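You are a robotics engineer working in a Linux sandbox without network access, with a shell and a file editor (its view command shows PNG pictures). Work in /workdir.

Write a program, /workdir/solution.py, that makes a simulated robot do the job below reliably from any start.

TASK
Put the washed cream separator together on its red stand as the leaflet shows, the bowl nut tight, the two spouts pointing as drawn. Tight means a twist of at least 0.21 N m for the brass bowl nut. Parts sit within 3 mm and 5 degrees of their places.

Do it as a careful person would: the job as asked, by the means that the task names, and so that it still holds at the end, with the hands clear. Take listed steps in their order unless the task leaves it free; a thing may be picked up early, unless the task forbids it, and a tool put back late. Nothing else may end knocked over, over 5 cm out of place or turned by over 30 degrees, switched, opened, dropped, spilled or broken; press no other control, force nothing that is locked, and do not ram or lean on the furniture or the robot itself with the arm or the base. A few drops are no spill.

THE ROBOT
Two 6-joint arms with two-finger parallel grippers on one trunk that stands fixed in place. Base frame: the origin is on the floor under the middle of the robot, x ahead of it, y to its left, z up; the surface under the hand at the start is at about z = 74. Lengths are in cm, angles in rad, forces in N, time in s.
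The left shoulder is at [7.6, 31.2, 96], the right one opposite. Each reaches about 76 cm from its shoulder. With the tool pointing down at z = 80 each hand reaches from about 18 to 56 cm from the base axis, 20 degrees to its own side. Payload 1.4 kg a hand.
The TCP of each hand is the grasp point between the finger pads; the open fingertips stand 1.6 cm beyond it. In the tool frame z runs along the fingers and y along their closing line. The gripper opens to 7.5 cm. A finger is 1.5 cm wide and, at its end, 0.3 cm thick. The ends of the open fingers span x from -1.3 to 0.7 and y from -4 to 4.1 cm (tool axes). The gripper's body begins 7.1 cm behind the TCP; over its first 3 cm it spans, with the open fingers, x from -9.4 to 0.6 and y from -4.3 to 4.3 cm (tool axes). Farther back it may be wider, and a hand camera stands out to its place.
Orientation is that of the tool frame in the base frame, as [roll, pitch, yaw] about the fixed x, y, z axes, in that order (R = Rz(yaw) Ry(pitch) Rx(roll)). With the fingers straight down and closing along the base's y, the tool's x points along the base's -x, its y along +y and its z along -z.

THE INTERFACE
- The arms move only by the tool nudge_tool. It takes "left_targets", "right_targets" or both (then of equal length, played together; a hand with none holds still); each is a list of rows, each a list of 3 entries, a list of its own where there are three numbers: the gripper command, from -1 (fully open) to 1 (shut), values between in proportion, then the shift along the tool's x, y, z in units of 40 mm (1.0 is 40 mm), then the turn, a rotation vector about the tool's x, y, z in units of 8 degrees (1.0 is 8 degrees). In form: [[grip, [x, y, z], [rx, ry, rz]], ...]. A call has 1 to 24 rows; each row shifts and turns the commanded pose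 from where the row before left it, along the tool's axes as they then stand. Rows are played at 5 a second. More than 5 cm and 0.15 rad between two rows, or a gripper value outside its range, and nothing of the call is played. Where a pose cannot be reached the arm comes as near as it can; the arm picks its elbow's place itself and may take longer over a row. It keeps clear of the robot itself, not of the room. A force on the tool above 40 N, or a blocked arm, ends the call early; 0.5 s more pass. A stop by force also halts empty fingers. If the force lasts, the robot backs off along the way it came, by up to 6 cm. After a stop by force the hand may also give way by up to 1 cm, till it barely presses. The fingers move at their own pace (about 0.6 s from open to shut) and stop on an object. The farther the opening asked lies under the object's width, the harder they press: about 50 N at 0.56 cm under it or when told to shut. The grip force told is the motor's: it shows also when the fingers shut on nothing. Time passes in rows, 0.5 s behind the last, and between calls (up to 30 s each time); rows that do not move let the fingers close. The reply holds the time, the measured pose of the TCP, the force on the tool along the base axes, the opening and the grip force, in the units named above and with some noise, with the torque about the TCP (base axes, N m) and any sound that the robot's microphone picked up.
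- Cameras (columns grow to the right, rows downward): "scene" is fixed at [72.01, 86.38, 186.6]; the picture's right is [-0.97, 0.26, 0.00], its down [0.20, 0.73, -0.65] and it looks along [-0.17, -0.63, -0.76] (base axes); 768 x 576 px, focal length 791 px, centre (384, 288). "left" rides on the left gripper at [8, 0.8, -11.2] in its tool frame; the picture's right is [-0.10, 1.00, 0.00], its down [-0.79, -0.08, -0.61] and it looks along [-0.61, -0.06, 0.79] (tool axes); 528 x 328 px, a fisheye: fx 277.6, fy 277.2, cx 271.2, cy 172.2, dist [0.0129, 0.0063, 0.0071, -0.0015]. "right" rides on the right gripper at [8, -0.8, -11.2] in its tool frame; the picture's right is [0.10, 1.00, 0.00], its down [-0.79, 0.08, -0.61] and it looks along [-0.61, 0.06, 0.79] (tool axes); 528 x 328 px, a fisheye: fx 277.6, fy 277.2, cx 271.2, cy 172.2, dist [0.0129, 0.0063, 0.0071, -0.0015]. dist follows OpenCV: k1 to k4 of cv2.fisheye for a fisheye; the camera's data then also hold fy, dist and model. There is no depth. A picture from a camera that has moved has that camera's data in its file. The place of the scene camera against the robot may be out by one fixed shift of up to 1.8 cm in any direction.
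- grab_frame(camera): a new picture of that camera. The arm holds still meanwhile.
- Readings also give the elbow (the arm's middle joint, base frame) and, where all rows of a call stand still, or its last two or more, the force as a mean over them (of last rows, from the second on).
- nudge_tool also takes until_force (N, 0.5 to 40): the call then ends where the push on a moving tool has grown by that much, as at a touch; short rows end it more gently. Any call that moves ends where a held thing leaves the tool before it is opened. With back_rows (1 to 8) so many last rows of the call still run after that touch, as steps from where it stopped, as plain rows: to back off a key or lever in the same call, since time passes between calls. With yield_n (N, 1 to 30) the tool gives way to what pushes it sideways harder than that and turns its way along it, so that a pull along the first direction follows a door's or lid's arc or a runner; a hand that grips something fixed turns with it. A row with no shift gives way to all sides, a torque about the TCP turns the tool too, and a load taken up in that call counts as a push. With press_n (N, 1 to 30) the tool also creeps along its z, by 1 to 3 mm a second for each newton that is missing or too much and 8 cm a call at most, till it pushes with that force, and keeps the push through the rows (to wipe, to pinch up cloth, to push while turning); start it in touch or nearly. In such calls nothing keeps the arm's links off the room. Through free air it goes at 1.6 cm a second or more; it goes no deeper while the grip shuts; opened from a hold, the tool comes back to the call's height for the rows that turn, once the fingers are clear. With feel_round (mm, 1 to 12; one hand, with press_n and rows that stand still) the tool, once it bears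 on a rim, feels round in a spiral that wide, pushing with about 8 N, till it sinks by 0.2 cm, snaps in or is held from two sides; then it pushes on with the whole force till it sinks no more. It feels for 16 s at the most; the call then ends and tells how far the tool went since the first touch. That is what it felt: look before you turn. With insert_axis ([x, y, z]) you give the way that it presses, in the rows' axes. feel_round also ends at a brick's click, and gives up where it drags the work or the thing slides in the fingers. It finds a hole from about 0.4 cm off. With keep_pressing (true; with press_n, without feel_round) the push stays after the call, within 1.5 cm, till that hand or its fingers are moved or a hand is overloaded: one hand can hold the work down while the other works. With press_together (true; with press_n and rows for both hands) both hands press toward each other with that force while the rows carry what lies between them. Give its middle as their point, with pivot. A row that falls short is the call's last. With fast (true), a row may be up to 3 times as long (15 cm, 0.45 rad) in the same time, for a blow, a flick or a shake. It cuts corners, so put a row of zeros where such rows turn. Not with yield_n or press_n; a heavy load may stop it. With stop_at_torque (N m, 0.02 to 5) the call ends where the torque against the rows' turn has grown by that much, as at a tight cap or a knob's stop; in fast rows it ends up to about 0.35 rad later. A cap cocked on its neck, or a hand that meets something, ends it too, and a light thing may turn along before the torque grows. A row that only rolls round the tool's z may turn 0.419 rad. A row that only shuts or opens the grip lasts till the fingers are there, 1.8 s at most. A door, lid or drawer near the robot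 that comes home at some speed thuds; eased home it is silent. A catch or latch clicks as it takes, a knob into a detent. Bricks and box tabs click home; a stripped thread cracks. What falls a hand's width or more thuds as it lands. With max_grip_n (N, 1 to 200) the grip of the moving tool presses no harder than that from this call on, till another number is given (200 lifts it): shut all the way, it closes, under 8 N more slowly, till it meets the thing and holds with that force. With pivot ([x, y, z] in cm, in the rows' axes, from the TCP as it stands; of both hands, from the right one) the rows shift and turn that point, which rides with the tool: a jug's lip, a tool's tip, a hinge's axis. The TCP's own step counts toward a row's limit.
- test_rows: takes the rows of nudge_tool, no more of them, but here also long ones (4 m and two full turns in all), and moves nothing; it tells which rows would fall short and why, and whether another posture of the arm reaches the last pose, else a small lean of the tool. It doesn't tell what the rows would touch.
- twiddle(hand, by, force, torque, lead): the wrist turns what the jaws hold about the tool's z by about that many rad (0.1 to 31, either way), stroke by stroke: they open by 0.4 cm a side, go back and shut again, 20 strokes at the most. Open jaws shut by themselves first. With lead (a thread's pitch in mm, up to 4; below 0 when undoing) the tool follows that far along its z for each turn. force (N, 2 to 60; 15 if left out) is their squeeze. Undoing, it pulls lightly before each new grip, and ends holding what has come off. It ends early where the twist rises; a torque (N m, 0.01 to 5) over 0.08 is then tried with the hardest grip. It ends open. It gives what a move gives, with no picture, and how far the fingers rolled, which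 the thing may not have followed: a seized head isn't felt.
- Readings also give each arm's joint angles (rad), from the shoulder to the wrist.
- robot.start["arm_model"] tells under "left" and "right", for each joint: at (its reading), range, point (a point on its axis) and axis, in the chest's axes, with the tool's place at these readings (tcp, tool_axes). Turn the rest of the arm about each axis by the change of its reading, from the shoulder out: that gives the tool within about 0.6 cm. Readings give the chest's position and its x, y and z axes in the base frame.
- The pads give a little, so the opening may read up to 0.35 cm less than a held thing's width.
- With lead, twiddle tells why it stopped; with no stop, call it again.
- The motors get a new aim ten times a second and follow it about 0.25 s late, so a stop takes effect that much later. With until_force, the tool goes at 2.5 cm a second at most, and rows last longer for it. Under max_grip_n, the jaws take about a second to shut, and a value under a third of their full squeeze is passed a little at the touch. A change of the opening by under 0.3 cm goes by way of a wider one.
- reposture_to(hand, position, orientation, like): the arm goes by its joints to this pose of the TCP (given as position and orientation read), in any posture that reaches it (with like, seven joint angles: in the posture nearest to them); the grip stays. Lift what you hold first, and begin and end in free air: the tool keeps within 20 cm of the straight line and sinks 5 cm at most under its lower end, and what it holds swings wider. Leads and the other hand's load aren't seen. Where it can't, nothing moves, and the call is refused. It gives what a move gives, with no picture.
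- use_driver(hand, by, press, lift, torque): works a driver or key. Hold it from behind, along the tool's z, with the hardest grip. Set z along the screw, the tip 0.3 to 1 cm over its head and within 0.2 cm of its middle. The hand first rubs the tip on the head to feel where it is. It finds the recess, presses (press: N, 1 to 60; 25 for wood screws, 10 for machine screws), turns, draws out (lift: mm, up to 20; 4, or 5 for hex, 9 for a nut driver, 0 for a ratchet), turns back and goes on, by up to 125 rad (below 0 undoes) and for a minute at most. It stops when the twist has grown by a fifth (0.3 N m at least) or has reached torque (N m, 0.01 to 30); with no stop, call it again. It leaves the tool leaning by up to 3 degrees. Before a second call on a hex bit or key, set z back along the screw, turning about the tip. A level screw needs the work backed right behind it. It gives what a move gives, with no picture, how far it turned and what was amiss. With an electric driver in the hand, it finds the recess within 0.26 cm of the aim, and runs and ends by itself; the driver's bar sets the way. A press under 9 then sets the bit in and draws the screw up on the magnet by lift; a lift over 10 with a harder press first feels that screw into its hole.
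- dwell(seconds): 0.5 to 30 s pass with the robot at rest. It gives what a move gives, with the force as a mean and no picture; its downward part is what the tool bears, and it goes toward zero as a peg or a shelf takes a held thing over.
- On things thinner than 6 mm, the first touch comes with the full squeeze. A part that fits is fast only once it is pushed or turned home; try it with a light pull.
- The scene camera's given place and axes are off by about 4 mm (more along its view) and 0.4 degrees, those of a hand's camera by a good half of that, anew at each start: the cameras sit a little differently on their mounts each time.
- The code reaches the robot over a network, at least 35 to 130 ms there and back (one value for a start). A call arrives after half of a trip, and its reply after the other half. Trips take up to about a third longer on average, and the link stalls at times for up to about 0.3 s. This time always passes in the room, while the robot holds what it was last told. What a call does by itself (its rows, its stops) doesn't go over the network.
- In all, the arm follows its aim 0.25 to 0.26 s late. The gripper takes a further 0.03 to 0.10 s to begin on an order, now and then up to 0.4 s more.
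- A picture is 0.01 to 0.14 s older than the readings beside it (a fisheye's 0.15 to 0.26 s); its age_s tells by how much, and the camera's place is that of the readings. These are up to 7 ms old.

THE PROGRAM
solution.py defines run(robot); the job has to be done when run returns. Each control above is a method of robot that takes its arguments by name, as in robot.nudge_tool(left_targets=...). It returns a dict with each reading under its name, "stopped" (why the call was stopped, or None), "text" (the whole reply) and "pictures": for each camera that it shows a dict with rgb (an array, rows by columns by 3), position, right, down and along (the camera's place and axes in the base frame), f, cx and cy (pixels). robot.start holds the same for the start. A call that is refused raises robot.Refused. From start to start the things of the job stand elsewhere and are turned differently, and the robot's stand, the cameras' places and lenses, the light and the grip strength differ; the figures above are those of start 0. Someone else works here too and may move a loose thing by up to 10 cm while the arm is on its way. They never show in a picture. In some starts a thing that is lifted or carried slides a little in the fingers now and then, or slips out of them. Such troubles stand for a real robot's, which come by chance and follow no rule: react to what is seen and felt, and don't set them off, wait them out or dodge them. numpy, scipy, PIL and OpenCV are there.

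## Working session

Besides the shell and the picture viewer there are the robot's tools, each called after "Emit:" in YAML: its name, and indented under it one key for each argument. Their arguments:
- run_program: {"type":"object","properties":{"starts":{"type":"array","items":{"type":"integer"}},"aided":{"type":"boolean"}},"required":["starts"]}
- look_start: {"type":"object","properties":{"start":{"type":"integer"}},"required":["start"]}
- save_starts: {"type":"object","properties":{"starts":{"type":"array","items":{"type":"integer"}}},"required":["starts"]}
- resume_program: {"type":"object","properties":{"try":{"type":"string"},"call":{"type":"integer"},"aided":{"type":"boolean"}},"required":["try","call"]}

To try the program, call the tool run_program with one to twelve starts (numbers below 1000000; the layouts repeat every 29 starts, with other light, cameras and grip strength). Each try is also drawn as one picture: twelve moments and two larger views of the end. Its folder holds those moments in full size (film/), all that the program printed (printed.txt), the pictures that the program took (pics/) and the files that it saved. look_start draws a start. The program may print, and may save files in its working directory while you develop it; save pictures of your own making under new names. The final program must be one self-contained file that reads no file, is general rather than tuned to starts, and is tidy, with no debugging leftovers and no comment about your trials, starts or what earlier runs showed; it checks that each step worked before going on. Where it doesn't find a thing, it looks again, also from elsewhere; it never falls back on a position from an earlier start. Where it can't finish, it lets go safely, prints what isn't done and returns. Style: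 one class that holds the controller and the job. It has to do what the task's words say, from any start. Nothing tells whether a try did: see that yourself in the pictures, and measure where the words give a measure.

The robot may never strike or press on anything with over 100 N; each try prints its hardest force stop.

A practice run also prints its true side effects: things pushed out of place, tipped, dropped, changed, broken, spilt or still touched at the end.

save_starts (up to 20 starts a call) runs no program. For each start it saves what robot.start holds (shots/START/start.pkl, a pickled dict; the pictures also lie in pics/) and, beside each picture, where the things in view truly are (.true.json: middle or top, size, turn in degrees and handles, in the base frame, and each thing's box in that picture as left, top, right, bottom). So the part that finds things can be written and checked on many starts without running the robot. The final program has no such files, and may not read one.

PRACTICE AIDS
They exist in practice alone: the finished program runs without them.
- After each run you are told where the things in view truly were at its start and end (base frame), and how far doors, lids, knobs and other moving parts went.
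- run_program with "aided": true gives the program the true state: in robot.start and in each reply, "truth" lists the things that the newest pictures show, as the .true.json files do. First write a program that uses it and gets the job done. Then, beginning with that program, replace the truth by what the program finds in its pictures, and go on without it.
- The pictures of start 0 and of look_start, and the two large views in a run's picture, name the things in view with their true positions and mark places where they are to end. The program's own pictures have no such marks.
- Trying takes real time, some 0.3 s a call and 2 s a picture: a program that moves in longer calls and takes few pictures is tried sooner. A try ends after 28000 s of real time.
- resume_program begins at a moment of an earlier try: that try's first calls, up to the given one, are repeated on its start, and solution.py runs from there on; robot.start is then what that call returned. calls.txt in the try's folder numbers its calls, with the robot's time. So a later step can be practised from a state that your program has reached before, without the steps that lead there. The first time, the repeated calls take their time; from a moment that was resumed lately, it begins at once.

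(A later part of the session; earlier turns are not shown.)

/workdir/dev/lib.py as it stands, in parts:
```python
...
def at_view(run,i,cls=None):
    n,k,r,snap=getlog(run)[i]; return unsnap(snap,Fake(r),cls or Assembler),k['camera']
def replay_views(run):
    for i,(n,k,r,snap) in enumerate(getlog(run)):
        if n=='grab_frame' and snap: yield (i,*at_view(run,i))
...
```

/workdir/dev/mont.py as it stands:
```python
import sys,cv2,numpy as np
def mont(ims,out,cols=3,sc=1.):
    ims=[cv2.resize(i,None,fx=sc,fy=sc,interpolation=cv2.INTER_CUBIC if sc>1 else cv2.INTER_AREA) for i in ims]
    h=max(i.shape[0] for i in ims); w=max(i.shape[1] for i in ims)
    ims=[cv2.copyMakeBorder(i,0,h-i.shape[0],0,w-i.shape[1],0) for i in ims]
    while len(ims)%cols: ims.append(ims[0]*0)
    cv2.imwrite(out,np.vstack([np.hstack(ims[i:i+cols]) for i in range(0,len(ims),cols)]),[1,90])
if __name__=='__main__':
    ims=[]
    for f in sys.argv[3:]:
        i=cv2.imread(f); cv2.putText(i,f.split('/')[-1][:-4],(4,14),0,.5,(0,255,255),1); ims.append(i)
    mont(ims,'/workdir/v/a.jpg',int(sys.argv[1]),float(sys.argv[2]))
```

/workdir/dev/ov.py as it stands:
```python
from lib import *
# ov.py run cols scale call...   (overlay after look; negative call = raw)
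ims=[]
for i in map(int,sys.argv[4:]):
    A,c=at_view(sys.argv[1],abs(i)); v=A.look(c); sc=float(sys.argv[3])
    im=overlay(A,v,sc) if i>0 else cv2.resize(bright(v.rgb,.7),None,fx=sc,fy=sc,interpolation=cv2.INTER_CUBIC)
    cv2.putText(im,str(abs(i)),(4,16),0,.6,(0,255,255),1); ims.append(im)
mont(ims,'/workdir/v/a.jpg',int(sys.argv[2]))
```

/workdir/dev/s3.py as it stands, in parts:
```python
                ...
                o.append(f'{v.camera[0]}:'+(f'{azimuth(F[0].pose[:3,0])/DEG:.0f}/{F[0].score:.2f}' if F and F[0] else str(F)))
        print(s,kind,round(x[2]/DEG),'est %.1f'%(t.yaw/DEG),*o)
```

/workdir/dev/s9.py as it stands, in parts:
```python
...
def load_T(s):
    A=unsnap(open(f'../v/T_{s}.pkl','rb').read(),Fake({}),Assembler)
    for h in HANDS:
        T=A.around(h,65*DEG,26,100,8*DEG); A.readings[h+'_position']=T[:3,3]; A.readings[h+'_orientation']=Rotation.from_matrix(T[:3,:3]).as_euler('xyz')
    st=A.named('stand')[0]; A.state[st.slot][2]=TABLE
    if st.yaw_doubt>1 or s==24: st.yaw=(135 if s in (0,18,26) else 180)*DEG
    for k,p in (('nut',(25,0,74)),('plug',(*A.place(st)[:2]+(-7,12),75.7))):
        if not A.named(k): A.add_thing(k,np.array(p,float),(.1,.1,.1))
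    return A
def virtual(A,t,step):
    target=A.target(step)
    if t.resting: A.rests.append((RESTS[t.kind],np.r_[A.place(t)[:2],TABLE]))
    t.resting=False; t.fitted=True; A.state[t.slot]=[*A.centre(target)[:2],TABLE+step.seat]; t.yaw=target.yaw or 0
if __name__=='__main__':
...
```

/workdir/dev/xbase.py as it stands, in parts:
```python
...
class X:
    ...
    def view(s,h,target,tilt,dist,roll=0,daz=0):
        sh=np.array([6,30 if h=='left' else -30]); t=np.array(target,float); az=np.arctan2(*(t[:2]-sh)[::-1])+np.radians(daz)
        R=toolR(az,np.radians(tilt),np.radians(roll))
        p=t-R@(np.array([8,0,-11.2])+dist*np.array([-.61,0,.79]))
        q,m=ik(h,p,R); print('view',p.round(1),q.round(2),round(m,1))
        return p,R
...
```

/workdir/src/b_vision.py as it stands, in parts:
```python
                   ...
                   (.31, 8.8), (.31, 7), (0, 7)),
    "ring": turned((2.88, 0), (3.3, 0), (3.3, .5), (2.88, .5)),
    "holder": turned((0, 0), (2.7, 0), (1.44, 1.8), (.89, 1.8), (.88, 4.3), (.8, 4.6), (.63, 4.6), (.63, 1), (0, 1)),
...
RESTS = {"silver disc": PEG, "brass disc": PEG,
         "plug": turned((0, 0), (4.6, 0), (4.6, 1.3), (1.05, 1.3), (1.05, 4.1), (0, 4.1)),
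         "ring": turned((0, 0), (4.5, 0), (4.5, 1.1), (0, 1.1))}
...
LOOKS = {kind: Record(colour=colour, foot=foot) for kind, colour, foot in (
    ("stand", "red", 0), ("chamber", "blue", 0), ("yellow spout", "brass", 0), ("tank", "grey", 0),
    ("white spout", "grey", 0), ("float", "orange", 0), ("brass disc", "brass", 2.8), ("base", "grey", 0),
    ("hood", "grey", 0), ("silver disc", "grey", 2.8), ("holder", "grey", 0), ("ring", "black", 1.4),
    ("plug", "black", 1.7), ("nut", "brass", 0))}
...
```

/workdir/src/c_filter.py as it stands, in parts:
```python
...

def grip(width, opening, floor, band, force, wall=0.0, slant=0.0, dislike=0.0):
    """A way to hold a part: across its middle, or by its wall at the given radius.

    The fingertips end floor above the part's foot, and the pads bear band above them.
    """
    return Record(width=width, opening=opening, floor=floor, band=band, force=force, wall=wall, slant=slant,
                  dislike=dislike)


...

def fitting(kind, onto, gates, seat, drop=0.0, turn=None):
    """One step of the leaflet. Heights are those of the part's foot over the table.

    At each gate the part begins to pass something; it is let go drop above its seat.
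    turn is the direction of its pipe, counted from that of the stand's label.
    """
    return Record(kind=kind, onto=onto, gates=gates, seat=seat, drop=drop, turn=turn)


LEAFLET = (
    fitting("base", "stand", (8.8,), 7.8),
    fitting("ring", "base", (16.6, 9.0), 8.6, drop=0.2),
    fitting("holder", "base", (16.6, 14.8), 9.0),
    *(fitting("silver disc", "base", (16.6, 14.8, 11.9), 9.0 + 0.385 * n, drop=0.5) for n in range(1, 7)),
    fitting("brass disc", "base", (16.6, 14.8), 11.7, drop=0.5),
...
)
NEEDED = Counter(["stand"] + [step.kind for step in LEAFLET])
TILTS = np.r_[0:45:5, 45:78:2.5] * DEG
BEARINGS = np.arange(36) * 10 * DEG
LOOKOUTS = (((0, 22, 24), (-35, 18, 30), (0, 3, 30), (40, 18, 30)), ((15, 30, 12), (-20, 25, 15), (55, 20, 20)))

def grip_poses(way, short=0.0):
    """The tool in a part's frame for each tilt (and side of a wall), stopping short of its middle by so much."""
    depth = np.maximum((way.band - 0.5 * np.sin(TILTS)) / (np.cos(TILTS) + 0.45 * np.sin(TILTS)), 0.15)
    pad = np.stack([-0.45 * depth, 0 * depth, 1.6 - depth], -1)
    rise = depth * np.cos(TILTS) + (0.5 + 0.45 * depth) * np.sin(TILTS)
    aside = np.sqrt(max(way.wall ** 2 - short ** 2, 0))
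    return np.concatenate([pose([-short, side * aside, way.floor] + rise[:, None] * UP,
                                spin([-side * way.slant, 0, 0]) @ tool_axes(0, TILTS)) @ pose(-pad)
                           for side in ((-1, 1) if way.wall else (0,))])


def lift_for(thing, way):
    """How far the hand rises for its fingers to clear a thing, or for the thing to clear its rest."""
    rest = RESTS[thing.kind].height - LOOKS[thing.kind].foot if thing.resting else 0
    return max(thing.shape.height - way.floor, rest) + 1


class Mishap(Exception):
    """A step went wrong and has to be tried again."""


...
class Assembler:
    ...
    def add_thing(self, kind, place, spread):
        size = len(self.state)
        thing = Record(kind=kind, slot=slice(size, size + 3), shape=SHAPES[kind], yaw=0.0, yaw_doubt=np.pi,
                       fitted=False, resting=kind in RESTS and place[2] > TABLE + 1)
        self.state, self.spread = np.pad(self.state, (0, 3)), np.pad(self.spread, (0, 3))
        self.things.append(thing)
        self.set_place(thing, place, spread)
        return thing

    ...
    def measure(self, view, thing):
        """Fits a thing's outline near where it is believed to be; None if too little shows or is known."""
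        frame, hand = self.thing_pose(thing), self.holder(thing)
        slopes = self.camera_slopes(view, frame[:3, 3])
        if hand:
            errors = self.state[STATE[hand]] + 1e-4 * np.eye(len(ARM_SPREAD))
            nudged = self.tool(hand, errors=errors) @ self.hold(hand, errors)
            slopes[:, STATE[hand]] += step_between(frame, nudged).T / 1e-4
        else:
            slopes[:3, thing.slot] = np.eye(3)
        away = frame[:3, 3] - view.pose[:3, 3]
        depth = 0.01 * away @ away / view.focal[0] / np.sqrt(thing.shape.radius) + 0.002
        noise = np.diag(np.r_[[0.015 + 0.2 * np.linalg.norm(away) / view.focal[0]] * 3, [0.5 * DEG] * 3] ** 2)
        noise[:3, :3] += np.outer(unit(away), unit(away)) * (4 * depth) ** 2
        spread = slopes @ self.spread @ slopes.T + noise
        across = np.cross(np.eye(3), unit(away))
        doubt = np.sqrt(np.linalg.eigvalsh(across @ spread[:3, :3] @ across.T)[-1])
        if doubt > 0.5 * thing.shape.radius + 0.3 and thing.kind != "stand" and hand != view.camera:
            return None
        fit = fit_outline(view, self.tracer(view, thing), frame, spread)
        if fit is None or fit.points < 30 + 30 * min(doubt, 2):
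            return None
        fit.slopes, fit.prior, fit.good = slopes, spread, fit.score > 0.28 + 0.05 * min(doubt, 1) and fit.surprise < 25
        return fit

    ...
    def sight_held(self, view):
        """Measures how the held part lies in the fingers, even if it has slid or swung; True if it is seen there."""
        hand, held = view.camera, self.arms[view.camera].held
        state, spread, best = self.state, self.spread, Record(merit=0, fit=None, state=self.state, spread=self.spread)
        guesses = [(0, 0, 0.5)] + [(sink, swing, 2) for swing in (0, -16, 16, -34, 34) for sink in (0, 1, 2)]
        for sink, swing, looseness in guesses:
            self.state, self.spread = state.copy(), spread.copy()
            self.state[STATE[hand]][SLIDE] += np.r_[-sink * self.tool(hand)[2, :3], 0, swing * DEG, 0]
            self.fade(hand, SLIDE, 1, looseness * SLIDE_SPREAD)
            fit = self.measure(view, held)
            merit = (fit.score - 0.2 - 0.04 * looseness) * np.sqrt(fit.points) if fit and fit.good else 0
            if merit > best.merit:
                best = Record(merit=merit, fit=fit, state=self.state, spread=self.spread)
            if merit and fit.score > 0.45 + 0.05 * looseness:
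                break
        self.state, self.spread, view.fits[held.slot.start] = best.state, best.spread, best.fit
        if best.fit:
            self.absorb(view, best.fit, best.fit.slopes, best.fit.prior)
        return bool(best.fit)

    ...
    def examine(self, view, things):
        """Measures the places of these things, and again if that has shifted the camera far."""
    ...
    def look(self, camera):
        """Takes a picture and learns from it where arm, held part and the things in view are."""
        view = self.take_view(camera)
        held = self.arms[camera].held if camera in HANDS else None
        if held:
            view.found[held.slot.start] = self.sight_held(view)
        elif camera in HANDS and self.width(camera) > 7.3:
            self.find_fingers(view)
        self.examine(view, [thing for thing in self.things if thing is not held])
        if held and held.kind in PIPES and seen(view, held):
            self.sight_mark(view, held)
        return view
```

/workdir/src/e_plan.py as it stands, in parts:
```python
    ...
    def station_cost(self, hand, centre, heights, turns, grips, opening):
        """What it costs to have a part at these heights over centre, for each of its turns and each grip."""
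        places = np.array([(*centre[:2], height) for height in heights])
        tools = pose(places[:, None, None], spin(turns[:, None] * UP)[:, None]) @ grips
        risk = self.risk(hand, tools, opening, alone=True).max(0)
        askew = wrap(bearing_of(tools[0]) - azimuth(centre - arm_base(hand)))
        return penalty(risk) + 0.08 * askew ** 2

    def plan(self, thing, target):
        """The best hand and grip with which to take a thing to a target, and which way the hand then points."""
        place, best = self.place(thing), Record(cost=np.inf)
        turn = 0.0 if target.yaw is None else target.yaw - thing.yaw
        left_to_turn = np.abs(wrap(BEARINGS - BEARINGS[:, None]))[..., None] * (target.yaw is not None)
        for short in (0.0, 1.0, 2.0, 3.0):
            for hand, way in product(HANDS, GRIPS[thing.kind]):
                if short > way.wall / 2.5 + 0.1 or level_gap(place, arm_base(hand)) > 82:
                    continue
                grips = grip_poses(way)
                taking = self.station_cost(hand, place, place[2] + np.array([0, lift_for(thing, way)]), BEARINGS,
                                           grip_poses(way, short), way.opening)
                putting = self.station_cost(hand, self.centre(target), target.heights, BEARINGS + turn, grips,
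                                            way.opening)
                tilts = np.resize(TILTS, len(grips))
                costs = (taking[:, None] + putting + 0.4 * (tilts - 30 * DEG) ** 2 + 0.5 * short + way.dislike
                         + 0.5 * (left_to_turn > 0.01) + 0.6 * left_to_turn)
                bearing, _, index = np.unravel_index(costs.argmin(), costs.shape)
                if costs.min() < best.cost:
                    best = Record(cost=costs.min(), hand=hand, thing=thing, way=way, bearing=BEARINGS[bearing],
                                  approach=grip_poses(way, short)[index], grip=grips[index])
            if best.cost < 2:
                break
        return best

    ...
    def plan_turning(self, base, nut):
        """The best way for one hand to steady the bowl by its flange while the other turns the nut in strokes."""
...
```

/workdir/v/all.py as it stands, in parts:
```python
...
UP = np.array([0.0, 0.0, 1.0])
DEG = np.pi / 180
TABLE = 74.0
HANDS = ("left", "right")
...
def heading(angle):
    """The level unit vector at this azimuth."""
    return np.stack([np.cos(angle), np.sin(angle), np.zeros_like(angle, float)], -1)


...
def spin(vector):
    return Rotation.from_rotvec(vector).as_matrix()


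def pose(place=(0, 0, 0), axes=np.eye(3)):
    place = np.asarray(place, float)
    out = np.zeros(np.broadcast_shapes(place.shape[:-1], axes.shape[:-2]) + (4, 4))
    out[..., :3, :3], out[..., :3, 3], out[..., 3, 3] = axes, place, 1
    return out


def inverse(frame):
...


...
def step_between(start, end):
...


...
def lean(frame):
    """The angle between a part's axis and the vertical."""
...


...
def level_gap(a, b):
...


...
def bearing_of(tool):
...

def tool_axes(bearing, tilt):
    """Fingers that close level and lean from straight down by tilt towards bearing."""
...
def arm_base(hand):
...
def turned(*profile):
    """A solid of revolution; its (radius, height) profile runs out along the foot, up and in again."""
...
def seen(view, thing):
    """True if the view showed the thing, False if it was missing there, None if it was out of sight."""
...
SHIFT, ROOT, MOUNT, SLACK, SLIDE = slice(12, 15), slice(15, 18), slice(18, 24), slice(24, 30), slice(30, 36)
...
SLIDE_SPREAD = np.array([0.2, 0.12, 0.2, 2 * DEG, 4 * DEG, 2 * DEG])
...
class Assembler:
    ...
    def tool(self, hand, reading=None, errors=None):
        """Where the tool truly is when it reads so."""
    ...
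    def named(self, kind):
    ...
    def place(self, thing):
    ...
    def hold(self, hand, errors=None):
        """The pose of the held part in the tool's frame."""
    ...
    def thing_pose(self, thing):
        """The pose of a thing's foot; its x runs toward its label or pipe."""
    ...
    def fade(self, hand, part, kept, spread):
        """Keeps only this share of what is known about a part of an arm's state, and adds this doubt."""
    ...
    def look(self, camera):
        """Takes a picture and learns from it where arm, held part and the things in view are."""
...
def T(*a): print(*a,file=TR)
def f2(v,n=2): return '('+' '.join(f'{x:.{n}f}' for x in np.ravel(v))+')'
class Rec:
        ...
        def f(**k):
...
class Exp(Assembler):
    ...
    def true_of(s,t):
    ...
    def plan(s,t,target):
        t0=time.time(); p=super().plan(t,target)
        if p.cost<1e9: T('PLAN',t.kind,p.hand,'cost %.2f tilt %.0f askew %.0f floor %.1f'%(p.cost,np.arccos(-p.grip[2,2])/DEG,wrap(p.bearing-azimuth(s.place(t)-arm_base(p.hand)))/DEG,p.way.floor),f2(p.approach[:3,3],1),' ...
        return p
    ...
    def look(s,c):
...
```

View /workdir/v/a.jpg

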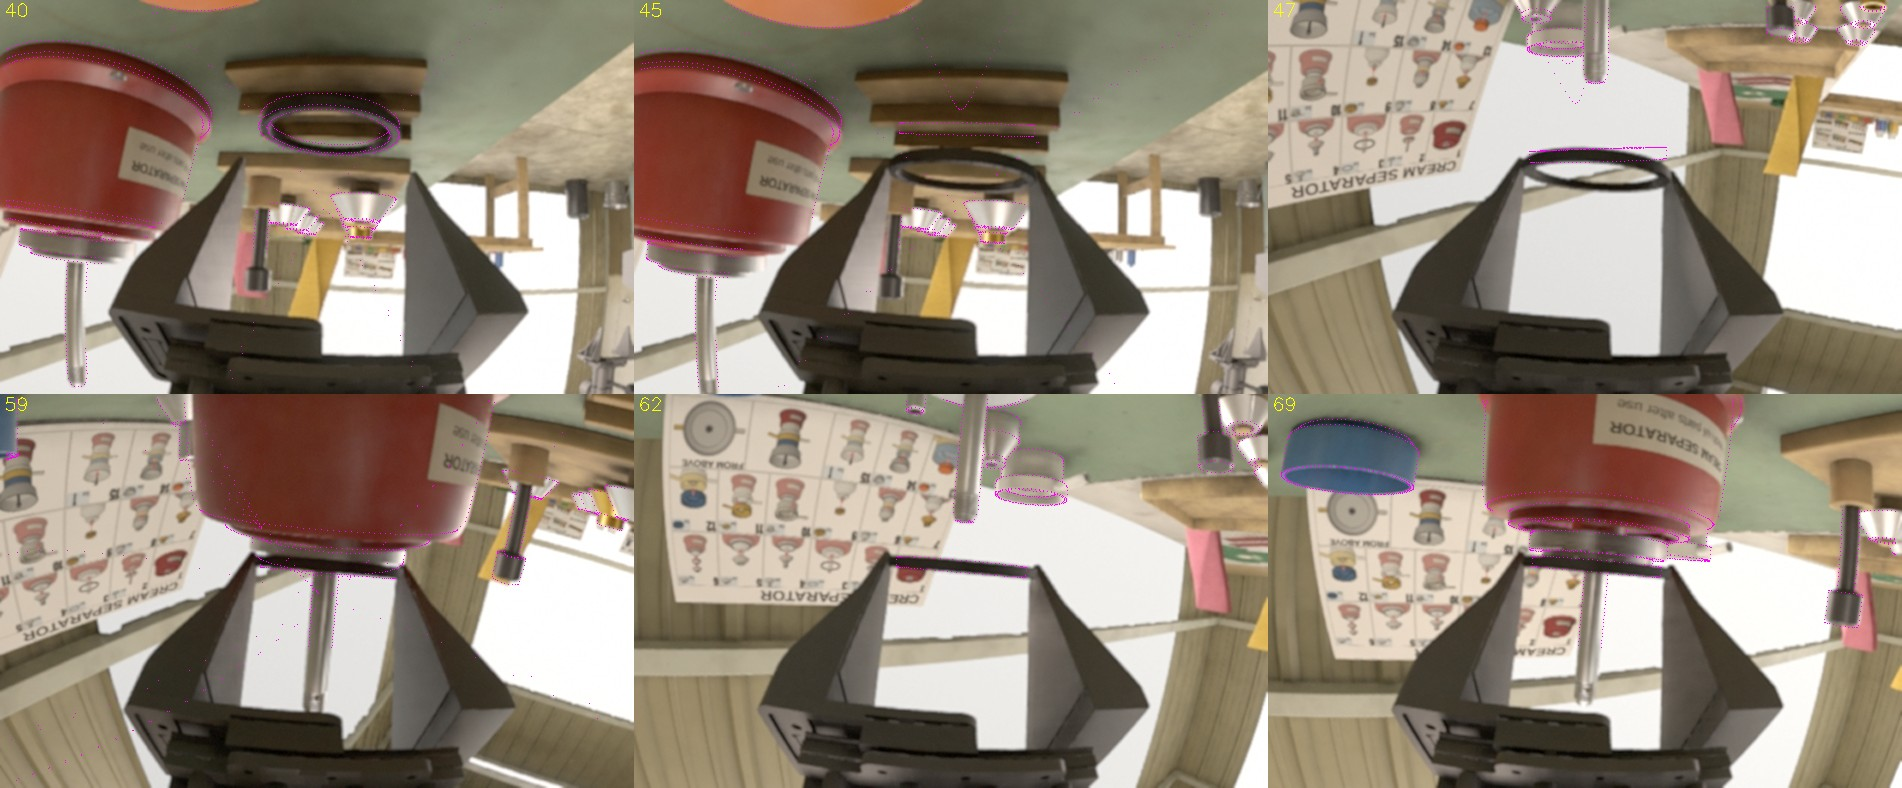

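```bash
cd /workdir/dev; cat > /tmp/q.py <<'E'
from lib import *
for i,A,c in replay_views('023_start18'):
    if i<22 or i>75: continue
    s0=A.state.copy(); T0=A.tool('right')
    v=A.look(c); b=A.named('base')[0]; st=A.named('stand')[0]; tr=[x for x in A.robot.truth if x[0]=='base']
    d=lambda t:(lambda f:'-' if not f else '%.2f/%d s%.0f %s'%(f.score,f.points,f.surprise,f2(f.step[:3])))(v.fits.get(t.slot.start))
    print(i,c,'stand',f2(A.place(st)),d(st),'base',f2(A.place(b)),d(b),'true',f2(tr[0][1]) if tr else '',tr[0][3]['tilt'] if tr else '','dtool',f2(step_between(T0,A.tool('right'))[:3]))
    print('      ',[(t.kind[:6],d(t)) for t in A.things if t not in (b,st) and seen(v,t)] if i>56 and i<70 else '')
E
cp /tmp/q.py q.py; python q.py; python ov.py 023_start18 2 1.8 62 64 >/dev/null
```

```text
23 right stand (42.63 -39.55 73.96) - base (57.21 -36.84 74.02) 0.52/265 s6 (-0.18 0.04 0.22) true (57.70 -36.10 74.00) 0 dtool (-0.17 0.22 -0.74)
       
28 right stand (42.65 -39.52 73.96) - base (57.21 -36.81 74.02) 0.59/348 s1 (-0.09 0.03 0.11) true (57.50 -36.10 75.80) 1 dtool (-0.05 0.03 -0.09)
       
30 right stand (42.58 -39.54 73.95) 0.40/147 s8 (0.15 -0.09 -0.21) base (57.11 -36.81 74.02) 0.59/348 s0 (-0.01 0.03 0.02) true (43.00 -38.90 84.70) 1 dtool (-0.09 0.03 0.17)
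       
32 right stand (42.54 -39.56 73.94) 0.39/189 s5 (0.07 -0.02 -0.08) base (57.07 -36.83 74.02) 0.59/348 s0 (-0.02 0.01 0.01) true (43.30 -39.00 82.90) 1 dtool (-0.04 -0.01 0.01)
       
35 right stand (42.56 -39.55 73.93) 0.40/279 s6 (0.05 0.00 -0.09) base (57.08 -36.82 74.02) 0.58/350 s0 (-0.12 -0.00 0.02) true (43.20 -39.00 81.80) 1 dtool (-0.00 0.01 0.04)
       
38 right stand (42.56 -39.53 73.92) 0.47/152 s2 (0.07 0.06 -0.04) base (42.44 -39.44 82.10) 0.55/233 s6 (-0.18 0.11 0.34) true (43.20 -38.90 81.80) 0 dtool (0.01 -0.06 -0.04)
       
40 right stand (42.59 -39.33 73.91) 0.34/289 s13 (0.39 0.03 0.46) base (42.52 -39.23 81.97) 0.57/177 s6 (0.07 0.05 -0.11) true (43.20 -38.90 81.80) 0 dtool (-0.31 0.12 -0.41)
       
45 right stand (42.59 -39.28 73.91) 0.40/261 s10 (0.07 0.06 0.03) base (42.52 -39.18 81.97) 0.53/167 s8 (0.04 0.09 0.03) true (43.20 -38.90 81.80) 0 dtool (-0.05 -0.04 -0.06)
       
47 right stand (42.61 -39.23 73.91) - base (42.55 -39.12 81.97) 0.50/57 s2 (0.08 0.02 -0.01) true (43.20 -38.90 81.80) 0 dtool (0.05 0.19 0.08)
       
49 right stand (42.60 -39.21 73.90) - base (42.56 -39.10 81.95) 0.61/133 s3 (0.05 0.07 -0.05) true (43.20 -38.90 81.80) 0 dtool (-0.00 -0.11 0.01)
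       
59 right stand (42.57 -39.23 73.91) 0.35/194 s16 (0.10 -0.02 0.17) base (42.53 -39.13 81.93) 0.43/153 s6 (0.01 -0.03 -0.07) true (42.30 -39.20 81.10) 12 dtool (-0.05 0.06 -0.08)
       [('chambe', '0.29/56 s2 (-0.06 -0.05 0.00)'), ('ring', '0.87/45 s4 (0.33 0.16 0.31)'), ('silver', '0.54/36 s4 (-0.09 -0.03 -0.03)'), ('brass ', '0.48/51 s2 (-0.01 0.05 -0.08)'), ('silver', '0.37/55 s1 (-0.06 -0.04 -0.01)'), ('plug', '0.56/85 s1 (0.02 -0.01 0.01)'), ('holder', '0.41/44 s4 (0.04 -0.05 -0.10)')]
62 right stand (42.58 -39.18 73.91) - base (42.54 -39.09 81.94) 0.57/121 s0 (0.02 -0.01 0.01) true (43.20 -38.90 81.80) 0 dtool (0.03 0.04 0.05)
       [('ring', '0.83/102 s6 (0.86 -0.26 -0.00)'), ('silver', '0.38/46 s1 (-0.02 0.02 0.07)'), ('plug', '0.42/61 s4 (0.06 0.04 -0.12)'), ('white ', '0.48/218 s3 (0.08 0.09 -0.15)')]
64 right stand (42.55 -39.21 73.92) 0.38/65 s6 (0.04 -0.06 0.14) base (42.48 -39.11 81.93) 0.56/240 s8 (-0.18 0.02 0.04) true (43.20 -38.90 81.80) 0 dtool (0.01 -0.00 -0.10)
       [('chambe', '0.64/111 s0 (-0.04 -0.02 -0.00)'), ('ring', '0.85/102 s1 (0.10 0.04 0.02)'), ('silver', '0.44/60 s2 (-0.07 -0.07 0.04)'), ('plug', '0.45/76 s5 (0.13 0.08 -0.07)'), ('white ', '0.47/204 s2 (0.05 0.03 -0.11)')]
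69 right stand (42.58 -39.16 73.93) 0.30/426 s3 (0.05 0.00 0.03) base (42.49 -39.07 81.91) 0.38/212 s9 (-0.03 0.02 -0.12) true (43.20 -38.90 81.80) 0 dtool (-0.02 0.04 0.08)
       [('chambe', '0.53/307 s4 (-0.09 0.01 -0.04)'), ('ring', '0.80/100 s0 (-0.01 0.01 -0.02)'), ('silver', '0.58/49 s1 (-0.03 -0.01 -0.05)'), ('plug', '0.42/78 s5 (0.15 0.06 -0.10)'), ('white ', '0.43/85 s8 (0.07 -0.07 -0.15)')]
72 right stand (42.58 -39.18 73.93) - base (42.49 -39.09 81.91) 0.43/153 s2 (-0.02 -0.04 -0.00) true (43.20 -38.90 81.80) 0 dtool (0.01 0.03 -0.03)
       
74 right stand (42.57 -39.20 73.93) - base (42.48 -39.11 81.91) 0.07/55 s1 (-0.03 0.04 -0.04) true (43.20 -38.90 81.80) 0 dtool (0.06 -0.14 0.01)
       
```

View /workdir/v/a.jpg

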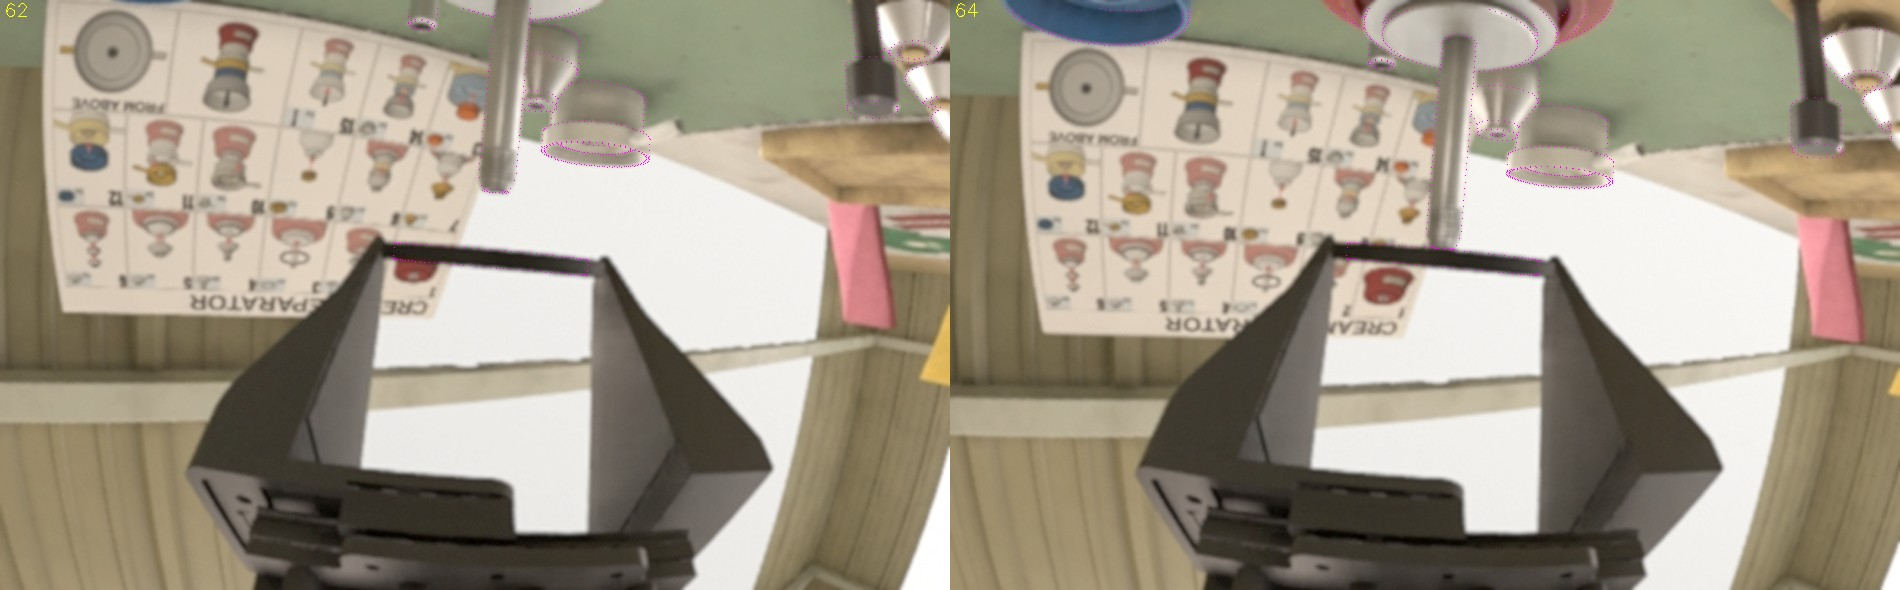

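```bash
cd /workdir/dev; cat > q.py <<'E'
from lib import *
for run in ('022_start5','022_start7','022_start12','022_start26','023_start5','023_start6','023_start26'):
    for i,A,c in replay_views(run):
        if c=='scene' or not A.arms[c].held or A.arms[c].held.kind!='ring': continue
        v=A.look(c); r=A.arms[c].held; b=A.named('base')[0]; T=A.tool(c); F=A.thing_pose(r)
        tr={x[0]:x for x in A.robot.truth}; be=bearing_of(T); R=spin(-be*UP); f=v.fits[r.slot.start]
        if 'ring' in tr and 'base' in tr and F[2,3]<93 and level_gap(F[:3,3],A.place(b))<2:
            print(run,i,'tilt %.0f'%(np.arccos(-T[2,2])/DEG),'est',f2(R@(F[:3,3]-A.place(b))),'true',f2(R@(tr['ring'][1]-tr['base'][1])),'ringtilt',tr['ring'][3]['tilt'],'est %.1f'%(lean(F)/DEG),'basetilt',tr['base'][3]['tilt'],'score %.2f/%d'%(f.score,f.points),tr['ring'][3].get('size'))
E
python q.py; timeout 500 python s6.py ring 022_start5 022_start7 022_start26 023_start6 023_start26
```

```text
022_start5 56 tilt 45 est (-0.20 -0.12 10.75) true (-0.40 -0.11 10.70) ringtilt 0 est 0.6 basetilt 0 score 0.55/310 [6.6, 6.6, 0.5]
022_start5 58 tilt 45 est (-0.00 -0.02 9.21) true (-0.17 -0.10 9.20) ringtilt 0 est 0.3 basetilt 0 score 0.54/310 [6.6, 6.6, 0.5]
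022_start5 67 tilt 45 est (0.16 0.06 0.89) true (-0.14 0.04 1.00) ringtilt 0 est 0.1 basetilt 0 score 0.49/245 [6.6, 6.6, 0.5]
022_start7 54 tilt 44 est (0.02 0.11 10.95) true (-0.28 0.10 11.00) ringtilt 0 est 0.3 basetilt 0 score 0.56/296 [6.6, 6.6, 0.5]
022_start7 56 tilt 44 est (0.09 -0.00 8.95) true (-0.22 -0.03 9.00) ringtilt 1 est 0.4 basetilt 0 score 0.56/297 [6.6, 6.6, 0.5]
022_start7 66 tilt 44 est (0.07 -0.06 0.65) true (-0.44 -0.05 0.70) ringtilt 5 est 0.8 basetilt 0 score 0.58/159 [6.6, 6.6, 0.5]
022_start12 56 tilt 39 est (0.05 -0.21 10.77) true (-0.19 -0.31 10.80) ringtilt 1 est 0.2 basetilt 0 score 0.52/312 [6.6, 6.6, 0.5]
022_start12 58 tilt 39 est (-0.10 -0.03 8.97) true (-0.31 -0.04 9.00) ringtilt 1 est 0.1 basetilt 0 score 0.51/311 [6.6, 6.6, 0.5]
022_start12 67 tilt 40 est (0.17 0.08 0.87) true (-0.13 0.05 1.00) ringtilt 0 est 0.7 basetilt 0 score 0.47/240 [6.6, 6.6, 0.5]
023_start5 52 tilt 45 est (-0.01 -0.36 10.58) true (-0.16 -0.32 10.60) ringtilt 1 est 0.7 basetilt 0 score 0.55/324 [6.6, 6.6, 0.5]
023_start5 54 tilt 45 est (-0.13 -0.00 9.13) true (-0.22 -0.01 9.10) ringtilt 0 est 0.2 basetilt 0 score 0.57/323 [6.6, 6.6, 0.5]
023_start5 61 tilt 46 est (0.23 0.14 0.95) true (-0.01 0.22 1.00) ringtilt 0 est 0.4 basetilt 0 score 0.56/251 [6.6, 6.6, 0.5]
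023_start6 54 tilt 44 est (-0.24 -0.28 10.86) true (-0.40 -0.36 10.80) ringtilt 1 est 0.5 basetilt 0 score 0.58/297 [6.6, 6.6, 0.5]
023_start6 56 tilt 45 est (0.03 0.00 9.44) true (-0.19 -0.07 9.40) ringtilt 0 est 0.1 basetilt 0 score 0.60/296 [6.6, 6.6, 0.5]
023_start6 65 tilt 45 est (0.07 0.06 0.95) true (-0.13 0.06 1.00) ringtilt 1 est 0.7 basetilt 0 score 0.56/236 [6.6, 6.6, 0.5]
023_start26 50 tilt 40 est (-0.20 0.09 10.85) true (-0.51 0.01 10.90) ringtilt 0 est 0.5 basetilt 0 score 0.45/330 [6.6, 6.6, 0.5]
023_start26 52 tilt 40 est (0.08 0.06 9.00) true (-0.21 0.06 9.10) ringtilt 1 est 0.4 basetilt 0 score 0.46/325 [6.6, 6.6, 0.5]
023_start26 59 tilt 40 est (-0.03 -0.13 0.88) true (-0.36 -0.27 0.90) ringtilt 3 est 2.4 basetilt 2 score 0.48/214 [6.6, 6.6, 0.5]
0 score 0.538 23 step 0.090
1 score 0.611 23 step 0.019
2 score 0.629 23 step 0.011
3 score 0.632 23 step 0.010
4 score 0.636 23 step 0.006
0 [2.88 0.  ] -> [2.98 0.  ] ± [0.01 0.  ] rim 0.78/823 side 0.00/0
1 [3.3 0. ] -> [ 3.3 -0. ] ± [0. 0.] rim 0.76/999 side 0.58/36
2 [3.3 0.5] -> [3.28 0.42] ± [0. 0.] rim 0.57/2353 side 0.00/0
3 [2.88 0.5 ] -> [2.9  0.46] ± [0. 0.] rim 0.62/2292 side 0.00/0
```

```bash
cd /workdir/dev; cat > q.py <<'E'
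from lib import *
out={}
for run in ('022_start5','022_start7','022_start12','023_start5','023_start6','023_start26'):
    for i,A,c in replay_views(run):
        if c=='scene' or not A.arms[c].held or A.arms[c].held.kind=='base': continue
        r=A.arms[c].held; b=A.named('base')[0]
        if A.thing_pose(r)[2,3]>95 or level_gap(A.thing_pose(r)[:3,3],A.place(b))>2: continue
        v=A.look(c); T=A.tool(c); F=A.thing_pose(r)
        x=A.true_of(r) if hasattr(A,'true_of') else min([x for x in A.robot.truth if x[0]==r.kind],key=lambda x:np.linalg.norm(x[1]-F[:3,3]),default=None)
        tb=[x for x in A.robot.truth if x[0]=='base']
        if x is None or not tb: continue
        R=spin(-bearing_of(T)*UP)
        out.setdefault(r.kind,[]).append(np.r_[R@((F[:3,3]-A.place(b))-(x[1]-tb[0][1])),np.arccos(-T[2,2])/DEG,F[2,3]-TABLE,(inverse(A.arms[c].grasp)@A.hold(c))[:3,3]@ (R@F[:3,:3]).T])
for k,v in out.items():
    v=np.array(v); print(k,len(v),'est-true median',f2(np.median(v[:,:3],0)),'sd',f2(v[:,:3].std(0)),'tilt',f2(np.percentile(v[:,3],[0,50,100]),0),'slide',f2(np.median(v[:,5:],0)))
E
python q.py; python ov.py 022_start7 2 1.8 56 -56 >/dev/null
```

```text
ring 18 est-true median (0.24 0.02 -0.04) sd (0.09 0.05 0.05) tilt (39 44 46) slide (0.25 -0.00 -0.04)
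holder 9 est-true median (-0.06 0.01 0.06) sd (0.04 0.04 0.07) tilt (30 30 31) slide (-0.09 0.03 0.02)
silver disc 39 est-true median (0.02 -0.00 0.04) sd (0.19 0.07 0.12) tilt (29 39 50) slide (-0.11 0.01 -0.03)
brass disc 6 est-true median (0.11 -0.04 0.03) sd (0.05 0.04 0.04) tilt (29 33 35) slide (0.00 0.02 0.25)
hood 15 est-true median (0.02 0.01 0.04) sd (0.10 0.05 0.72) tilt (41 45 66) slide (-0.05 -0.02 0.00)
```

View /workdir/v/a.jpg

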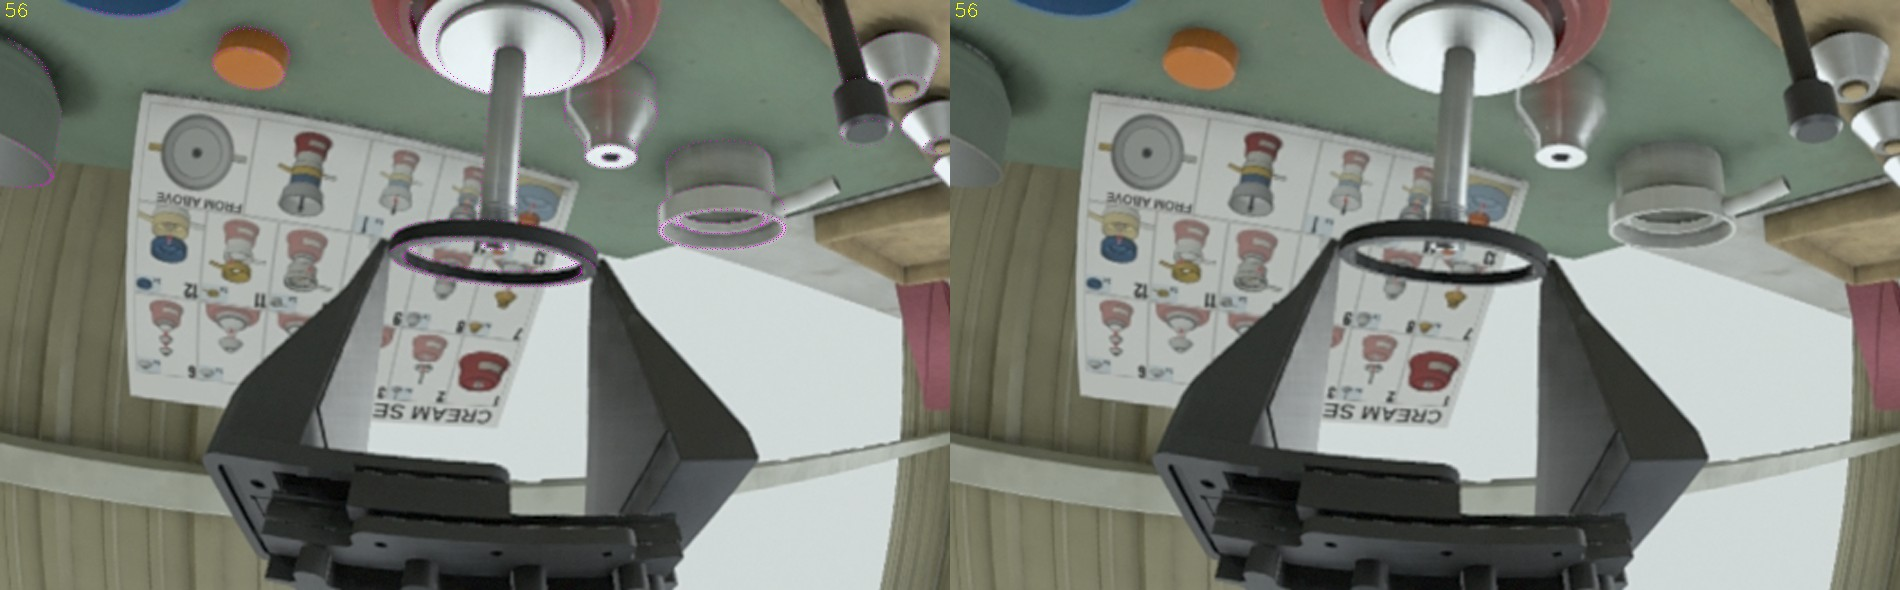

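```bash
cd /workdir/dev; cat > q.py <<'E'
from lib import *
data=[]
for run in ('022_start5','022_start7','022_start12','023_start5','023_start6','023_start26'):
    for i,A,c in replay_views(run):
        if c=='scene' or not A.arms[c].held or A.arms[c].held.kind!='ring': continue
        r=A.arms[c].held; b=A.named('base')[0]
        if A.thing_pose(r)[2,3]>95 or level_gap(A.thing_pose(r)[:3,3],A.place(b))>2: continue
        data.append((run,i))
for ri,ro,z0,z1 in ((2.88,3.3,0,.5),(2.92,3.27,.03,.47),(2.9,3.25,.03,.47),(2.88,3.23,.03,.47)):
    sh=turned((ri,z0),(ro,z0),(ro,z1),(ri,z1)); o=[]
    for run,i in data:
        A,c=at_view(run,i); r=A.arms[c].held; b=A.named('base')[0]; r.shape=sh; A.fade(c,SLIDE,0,SLIDE_SPREAD*2)
        v=A.look(c); T=A.tool(c); F=A.thing_pose(r); tr={x[0]:x[1] for x in A.robot.truth}
        o.append(np.r_[spin(-bearing_of(T)*UP)@((F[:3,3]-A.place(b))-(tr['ring']-tr['base'])),v.fits[r.slot.start].score])
    print(ri,ro,f2(np.median(o,0)),f2(np.std(o,0)))
E
python q.py
```

```text
2.88 3.3 (0.20 0.01 -0.02 0.54) (0.09 0.05 0.08 0.05)
2.92 3.27 (0.07 0.02 0.02 0.62) (0.09 0.05 0.07 0.06)
2.9 3.25 (-0.01 0.02 0.05 0.62) (0.07 0.05 0.07 0.06)
2.88 3.23 (-0.10 0.03 0.07 0.62) (0.07 0.05 0.07 0.06)
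```

```bash
cd /workdir; cp -r src v/src_bak2; python - <<'E'
import re
def sub(f,a,b,n=1):
    s=open(f).read(); assert s.count(a)>=1,(f,a); open(f,'w').write(s.replace(a,b) if n==0 else s.replace(a,b,n))
sub('src/b_vision.py','turned((2.88, 0), (3.3, 0), (3.3, .5), (2.88, .5))','turned((2.9, .05), (3.25, .05), (3.25, .5), (2.9, .5))')
f='src/c_filter.py'
s=open(f).read()
a=s.index('def grip(width'); b=s.index('def fitting(')
s=s[:a]+'''def grip(width, opening, floor, band, force, wall=0.0, slant=0.0, steepest=np.pi / 2, dislike=0.0):
    """A way to hold a part: across its middle, or by its wall at the given radius.

    The fingertips end floor above the part's foot, and the pads bear band above them.
    Tilted by more than steepest, the hand's camera sees too little of the part.
    """
    return Record(width=width, opening=opening, floor=floor, band=band, force=force, wall=wall, slant=slant,
                  steepest=steepest, dislike=dislike)


GRIPS = {
    "base": (grip(1.2, 4, 2.2, 1.4, 30), grip(1.2, 4, 5.6, 1.4, 30)),
    "ring": (grip(6.5, 7.5, .05, .3, 12, steepest=46 * DEG),),
    "holder": (grip(1.78, 4.5, 2.1, 1.1, 20),),
    "silver disc": (grip(5.35, 7, -.6, .7, 12),),
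    "brass disc": (grip(5.35, 7, -.6, .7, 12),),
    "hood": (grip(6.4, 7.5, .8, 1, 25), grip(3.38, 5.5, 5.2, .45, 25, dislike=0.3)),
    "nut": (grip(2.9, 4.4, .25, .75, 20),),
    "white spout": (grip(.32, 1.5, 5.1, .9, 200, wall=5.64),),
    "yellow spout": (grip(.32, 2, 1.9, 1.2, 200, wall=5.64),),
    "chamber": (grip(.32, 2, 1.7, 1.1, 200, wall=5.64),),
    "float": (grip(5.2, 6.6, .85, .65, 15),),
    "tank": (grip(.25, 2.2, 6.2, 1.3, 200, wall=8.25, slant=10.5 * DEG),),
    "plug": (grip(2.16, 4, 7.7, 1, 25),),
}
FLANGE_GRIP = grip(6.9, 7.5, .05, .6, 200)
FINGERTIP = np.array([0.5, 0.0, 1.6])
NUT_HOME, NUT_TWIST = 15.1, 0.32


'''+s[b:]
a=s.index('def grip_poses'); b=s.index('class Mishap')
s=s[:a]+'''def grip_poses(way, short=0.0):
    """The tool in a part's frame for each tilt (and side of a wall), stopping short of its middle by so much."""
    slope = np.tan(TILTS) + 1e-6
    behind = np.minimum(way.band * slope, 2.2)
    ahead = np.minimum(way.band / slope, np.cos(TILTS) + (way.band - np.sin(TILTS)) * np.tan(42 * DEG - TILTS))
    tips = np.outer((behind - ahead) / 2, heading(0.0)) - way.band * UP
    aside = np.sqrt(max(way.wall ** 2 - short ** 2, 0))
    return np.concatenate([pose([-short, side * aside, way.floor + way.band], spin([-side * way.slant, 0, 0]))
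                           @ pose(tips, tool_axes(0, TILTS)) @ pose(-FINGERTIP)
                           for side in ((-1, 1) if way.wall else (0,))])


def lift_for(thing):
    """How far a thing has to rise to come clear of what it lies on."""
    if thing.fitted:
        return thing.fitted.gates[0] + 2 - thing.fitted.seat
    return max(RESTS[thing.kind].height - LOOKS[thing.kind].foot + 1 if thing.resting else 0, 2.5)


'''+s[b:]
s=s.replace('''def fitting(kind, onto, gates, seat, drop=0.0, turn=None):''','''def fitting(kind, onto, gates, seat, drop=0.0, turn=None, snug=False):''')
s=s.replace('''    turn is the direction of its pipe, counted from that of the stand's label.
''','''    turn is the direction of its pipe, counted from that of the stand's label.
    A snug part has to be worked into its seat.
''')
s=s.replace('seat=seat, drop=drop, turn=turn)','seat=seat, drop=drop, turn=turn, snug=snug)')
s=s.replace('fitting("ring", "base", (16.6, 9.0), 8.6, drop=0.2)','fitting("ring", "base", (16.6, 9.0), 8.6, drop=0.1, snug=True)')
s=s.replace('''NEEDED = Counter(["stand"] + [step.kind for step in LEAFLET])
''','''NEEDED = Counter(["stand"] + [step.kind for step in LEAFLET])
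INNER_PARTS = ("holder", "silver disc", "brass disc")
''')
s=s.replace('''                       fitted=False, resting=''','''                       wobble=0.0, fitted=None, resting=''')
s=s.replace('''        noise = np.diag(np.r_[[0.015 + 0.2 * np.linalg.norm(away) / view.focal[0]] * 3, [0.5 * DEG] * 3] ** 2)
''','''        noise = np.diag(np.r_[[0.015 + 0.2 * np.linalg.norm(away) / view.focal[0]] * 3,
                              [0.5 * DEG + thing.wobble] * 2, 0.5 * DEG] ** 2)
''')
s=s.replace('''        guesses = [(0, 0, 0.5)] + [(sink, swing, 2) for swing in (0, -16, 16, -34, 34) for sink in (0, 1, 2)]
''','''        way = self.arms[hand].way
        sinks = np.arange(0, min(2.1, held.shape.height - way.floor if way.floor > 0 else 0.1))
        guesses = [(0, 0, 0.5)] + [(sink, swing, 2) for swing in (0, -16, 16, -34, 34) for sink in sinks]
''')
s=s.replace('''        self.examine(view, [thing for thing in self.things if thing is not held])
''','''        self.examine(view, [thing for thing in self.things if thing is not held
                            and not (thing.fitted and thing.kind in INNER_PARTS)])
''')
open(f,'w').write(s)
f='src/e_plan.py'
sub(f,'''                taking = self.station_cost(hand, place, place[2] + np.array([0, lift_for(thing, way)]), BEARINGS,
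                                           grip_poses(way, short), way.opening)
''','''                rise = max(lift_for(thing), thing.shape.height - way.floor + 1)
                taking = self.station_cost(hand, place, place[2] + np.array([0, rise]), BEARINGS,
                                           grip_poses(way, short), way.opening)
''')
sub(f,'''0.5 * short + way.dislike
                         + 0.5 * (left_to_turn > 0.01) + 0.6 * left_to_turn)''','''1.5 * (tilts > way.steepest)
                         + 0.5 * short + way.dislike + 0.5 * (left_to_turn > 0.01) + 0.6 * left_to_turn)''')
E
cd dev; sed -i 's/t.resting=False; t.fitted=True;/t.resting=False; t.fitted=step;/' s9.py; sed -i "s/^    st=A.named('stand')\[0\]; A.state/    for t in A.things: t.wobble=0.\n&/" s9.py
cat > s10.py <<'E'
from s9 import *
for s in map(int,sys.argv[1:]):
    A=load_T(s); o=[]; t0=time.time()
    for step in LEAFLET:
        t=min([t for t in A.named(step.kind) if not t.fitted],key=lambda t:min(level_gap(A.place(t),arm_base(h)) for h in HANDS))
        target=A.target(step); p=A.plan(t,target)
        if p.cost>1.6:
            P=A.place(t); tk={h[0]:round(float(min(A.station_cost(h,P,P[2]+np.array([0,max(lift_for(t),t.shape.height-w.floor+1)]),BEARINGS,grip_poses(w,sh),w.opening).min() for w in GRIPS[t.kind] for sh in ((0,2) if w.wall else (0,)))),1) for h in HANDS}
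            o.append('%s%s %s %.1f'%(t.kind,f2(P[:2],0),p.hand[0] if p.cost<1e9 else '-',p.cost)+' take '+'/'.join('%.1f'%x if x<99 else '-' for x in tk.values()))
        virtual(A,t,step)
        if step.kind=='nut':
            q=A.plan_turning(A.named('base')[0],t); o.append('TURN %.1f %s t%.0f by%.0f'%(q.cost,q.hand[0],np.arccos(-q.grip[2,2])/DEG,q.stroke/DEG) if q.cost<1e9 else 'TURN none')
    print(s,f2(A.place(A.named('stand')[0])[:2],0),' | '.join(o),flush=True)
E
(OMP_NUM_THREADS=1 python s10.py 0 1 2 3 4 5 6 7 8 9 10 11 12 13 > /tmp/o1 2>&1 &) ; sleep 2; OMP_NUM_THREADS=1 python s10.py 14 15 16 17 18 19 20 21 22 23 24 26 27 28 > /tmp/o2 2>&1; sleep 20; cat /tmp/o1 /tmp/o2
```

```text
0 (47 -7) TURN 2.9 r t10 by90 | white spout(77 3) l 4.2 take 4.0/20.2
1 (48 3) TURN 2.5 r t52 by70
2 (53 -17) TURN 2.6 r t20 by120
3 (53 3) TURN 2.8 r t68 by70
4 (48 -2) TURN 2.4 l t52 by70
5 (48 3) TURN 2.4 l t52 by70
6 (58 8) TURN 3.3 r t78 by60 | chamber(74 2) r 14.6 take 16.1/14.0
7 (53 -12) TURN 2.6 r t30 by100
8 (58 8) TURN 3.3 l t40 by90
9 (53 -7) TURN 2.6 r t30 by100
10 (53 8) holder(63 5) l 3.0 take 3.0/4.1 | TURN 2.9 r t72 by60 | float(72 4) r 20.2 take 22.9/20.0
11 (53 3) TURN 2.7 l t52 by60
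12 (58 8) TURN 3.5 r t78 by60 | white spout(82 39) l 15.0 take 14.0/-
13 (58 8) TURN 3.5 l t40 by80 | float(72 2) r 15.1 take 24.4/15.0
14 (53 -12) TURN 2.6 r t30 by110
15 (53 3) TURN 2.8 r t68 by70
16 (53 -2) TURN 2.7 r t68 by70 | float(66 -1) l 4.5 take 4.4/9.8
17 (53 3) TURN 2.8 r t68 by70
18 (43 -39) TURN 11.9 r t20 by110 | white spout(81 -36) r 4.2 take -/3.3
19 (53 3) TURN 2.7 l t52 by60
20 (48 3) nut(89 -19) - inf take -/87.7 | TURN 2.4 l t52 by70 | float(58 1) r 20.4 take 25.0/20.2
21 (53 8) TURN 2.8 l t30 by90 | float(59 19) l 6.8 take 0.7/25.8
22 (48 -7) nut(91 -24) - inf take -/- | TURN 2.4 r t52 by70
23 (48 5) base(49 10) l 28.1 take 27.6/30.9 | TURN 2.4 l t52 by70
24 (53 3) TURN 2.7 l t52 by60
26 (40 -35) holder(20 -28) r 4.6 take 4.7/4.3 | TURN 2.1 r t0 by100
27 (48 8) TURN 2.4 l t52 by70
28 (58 3) TURN 3.4 r t72 by50
```

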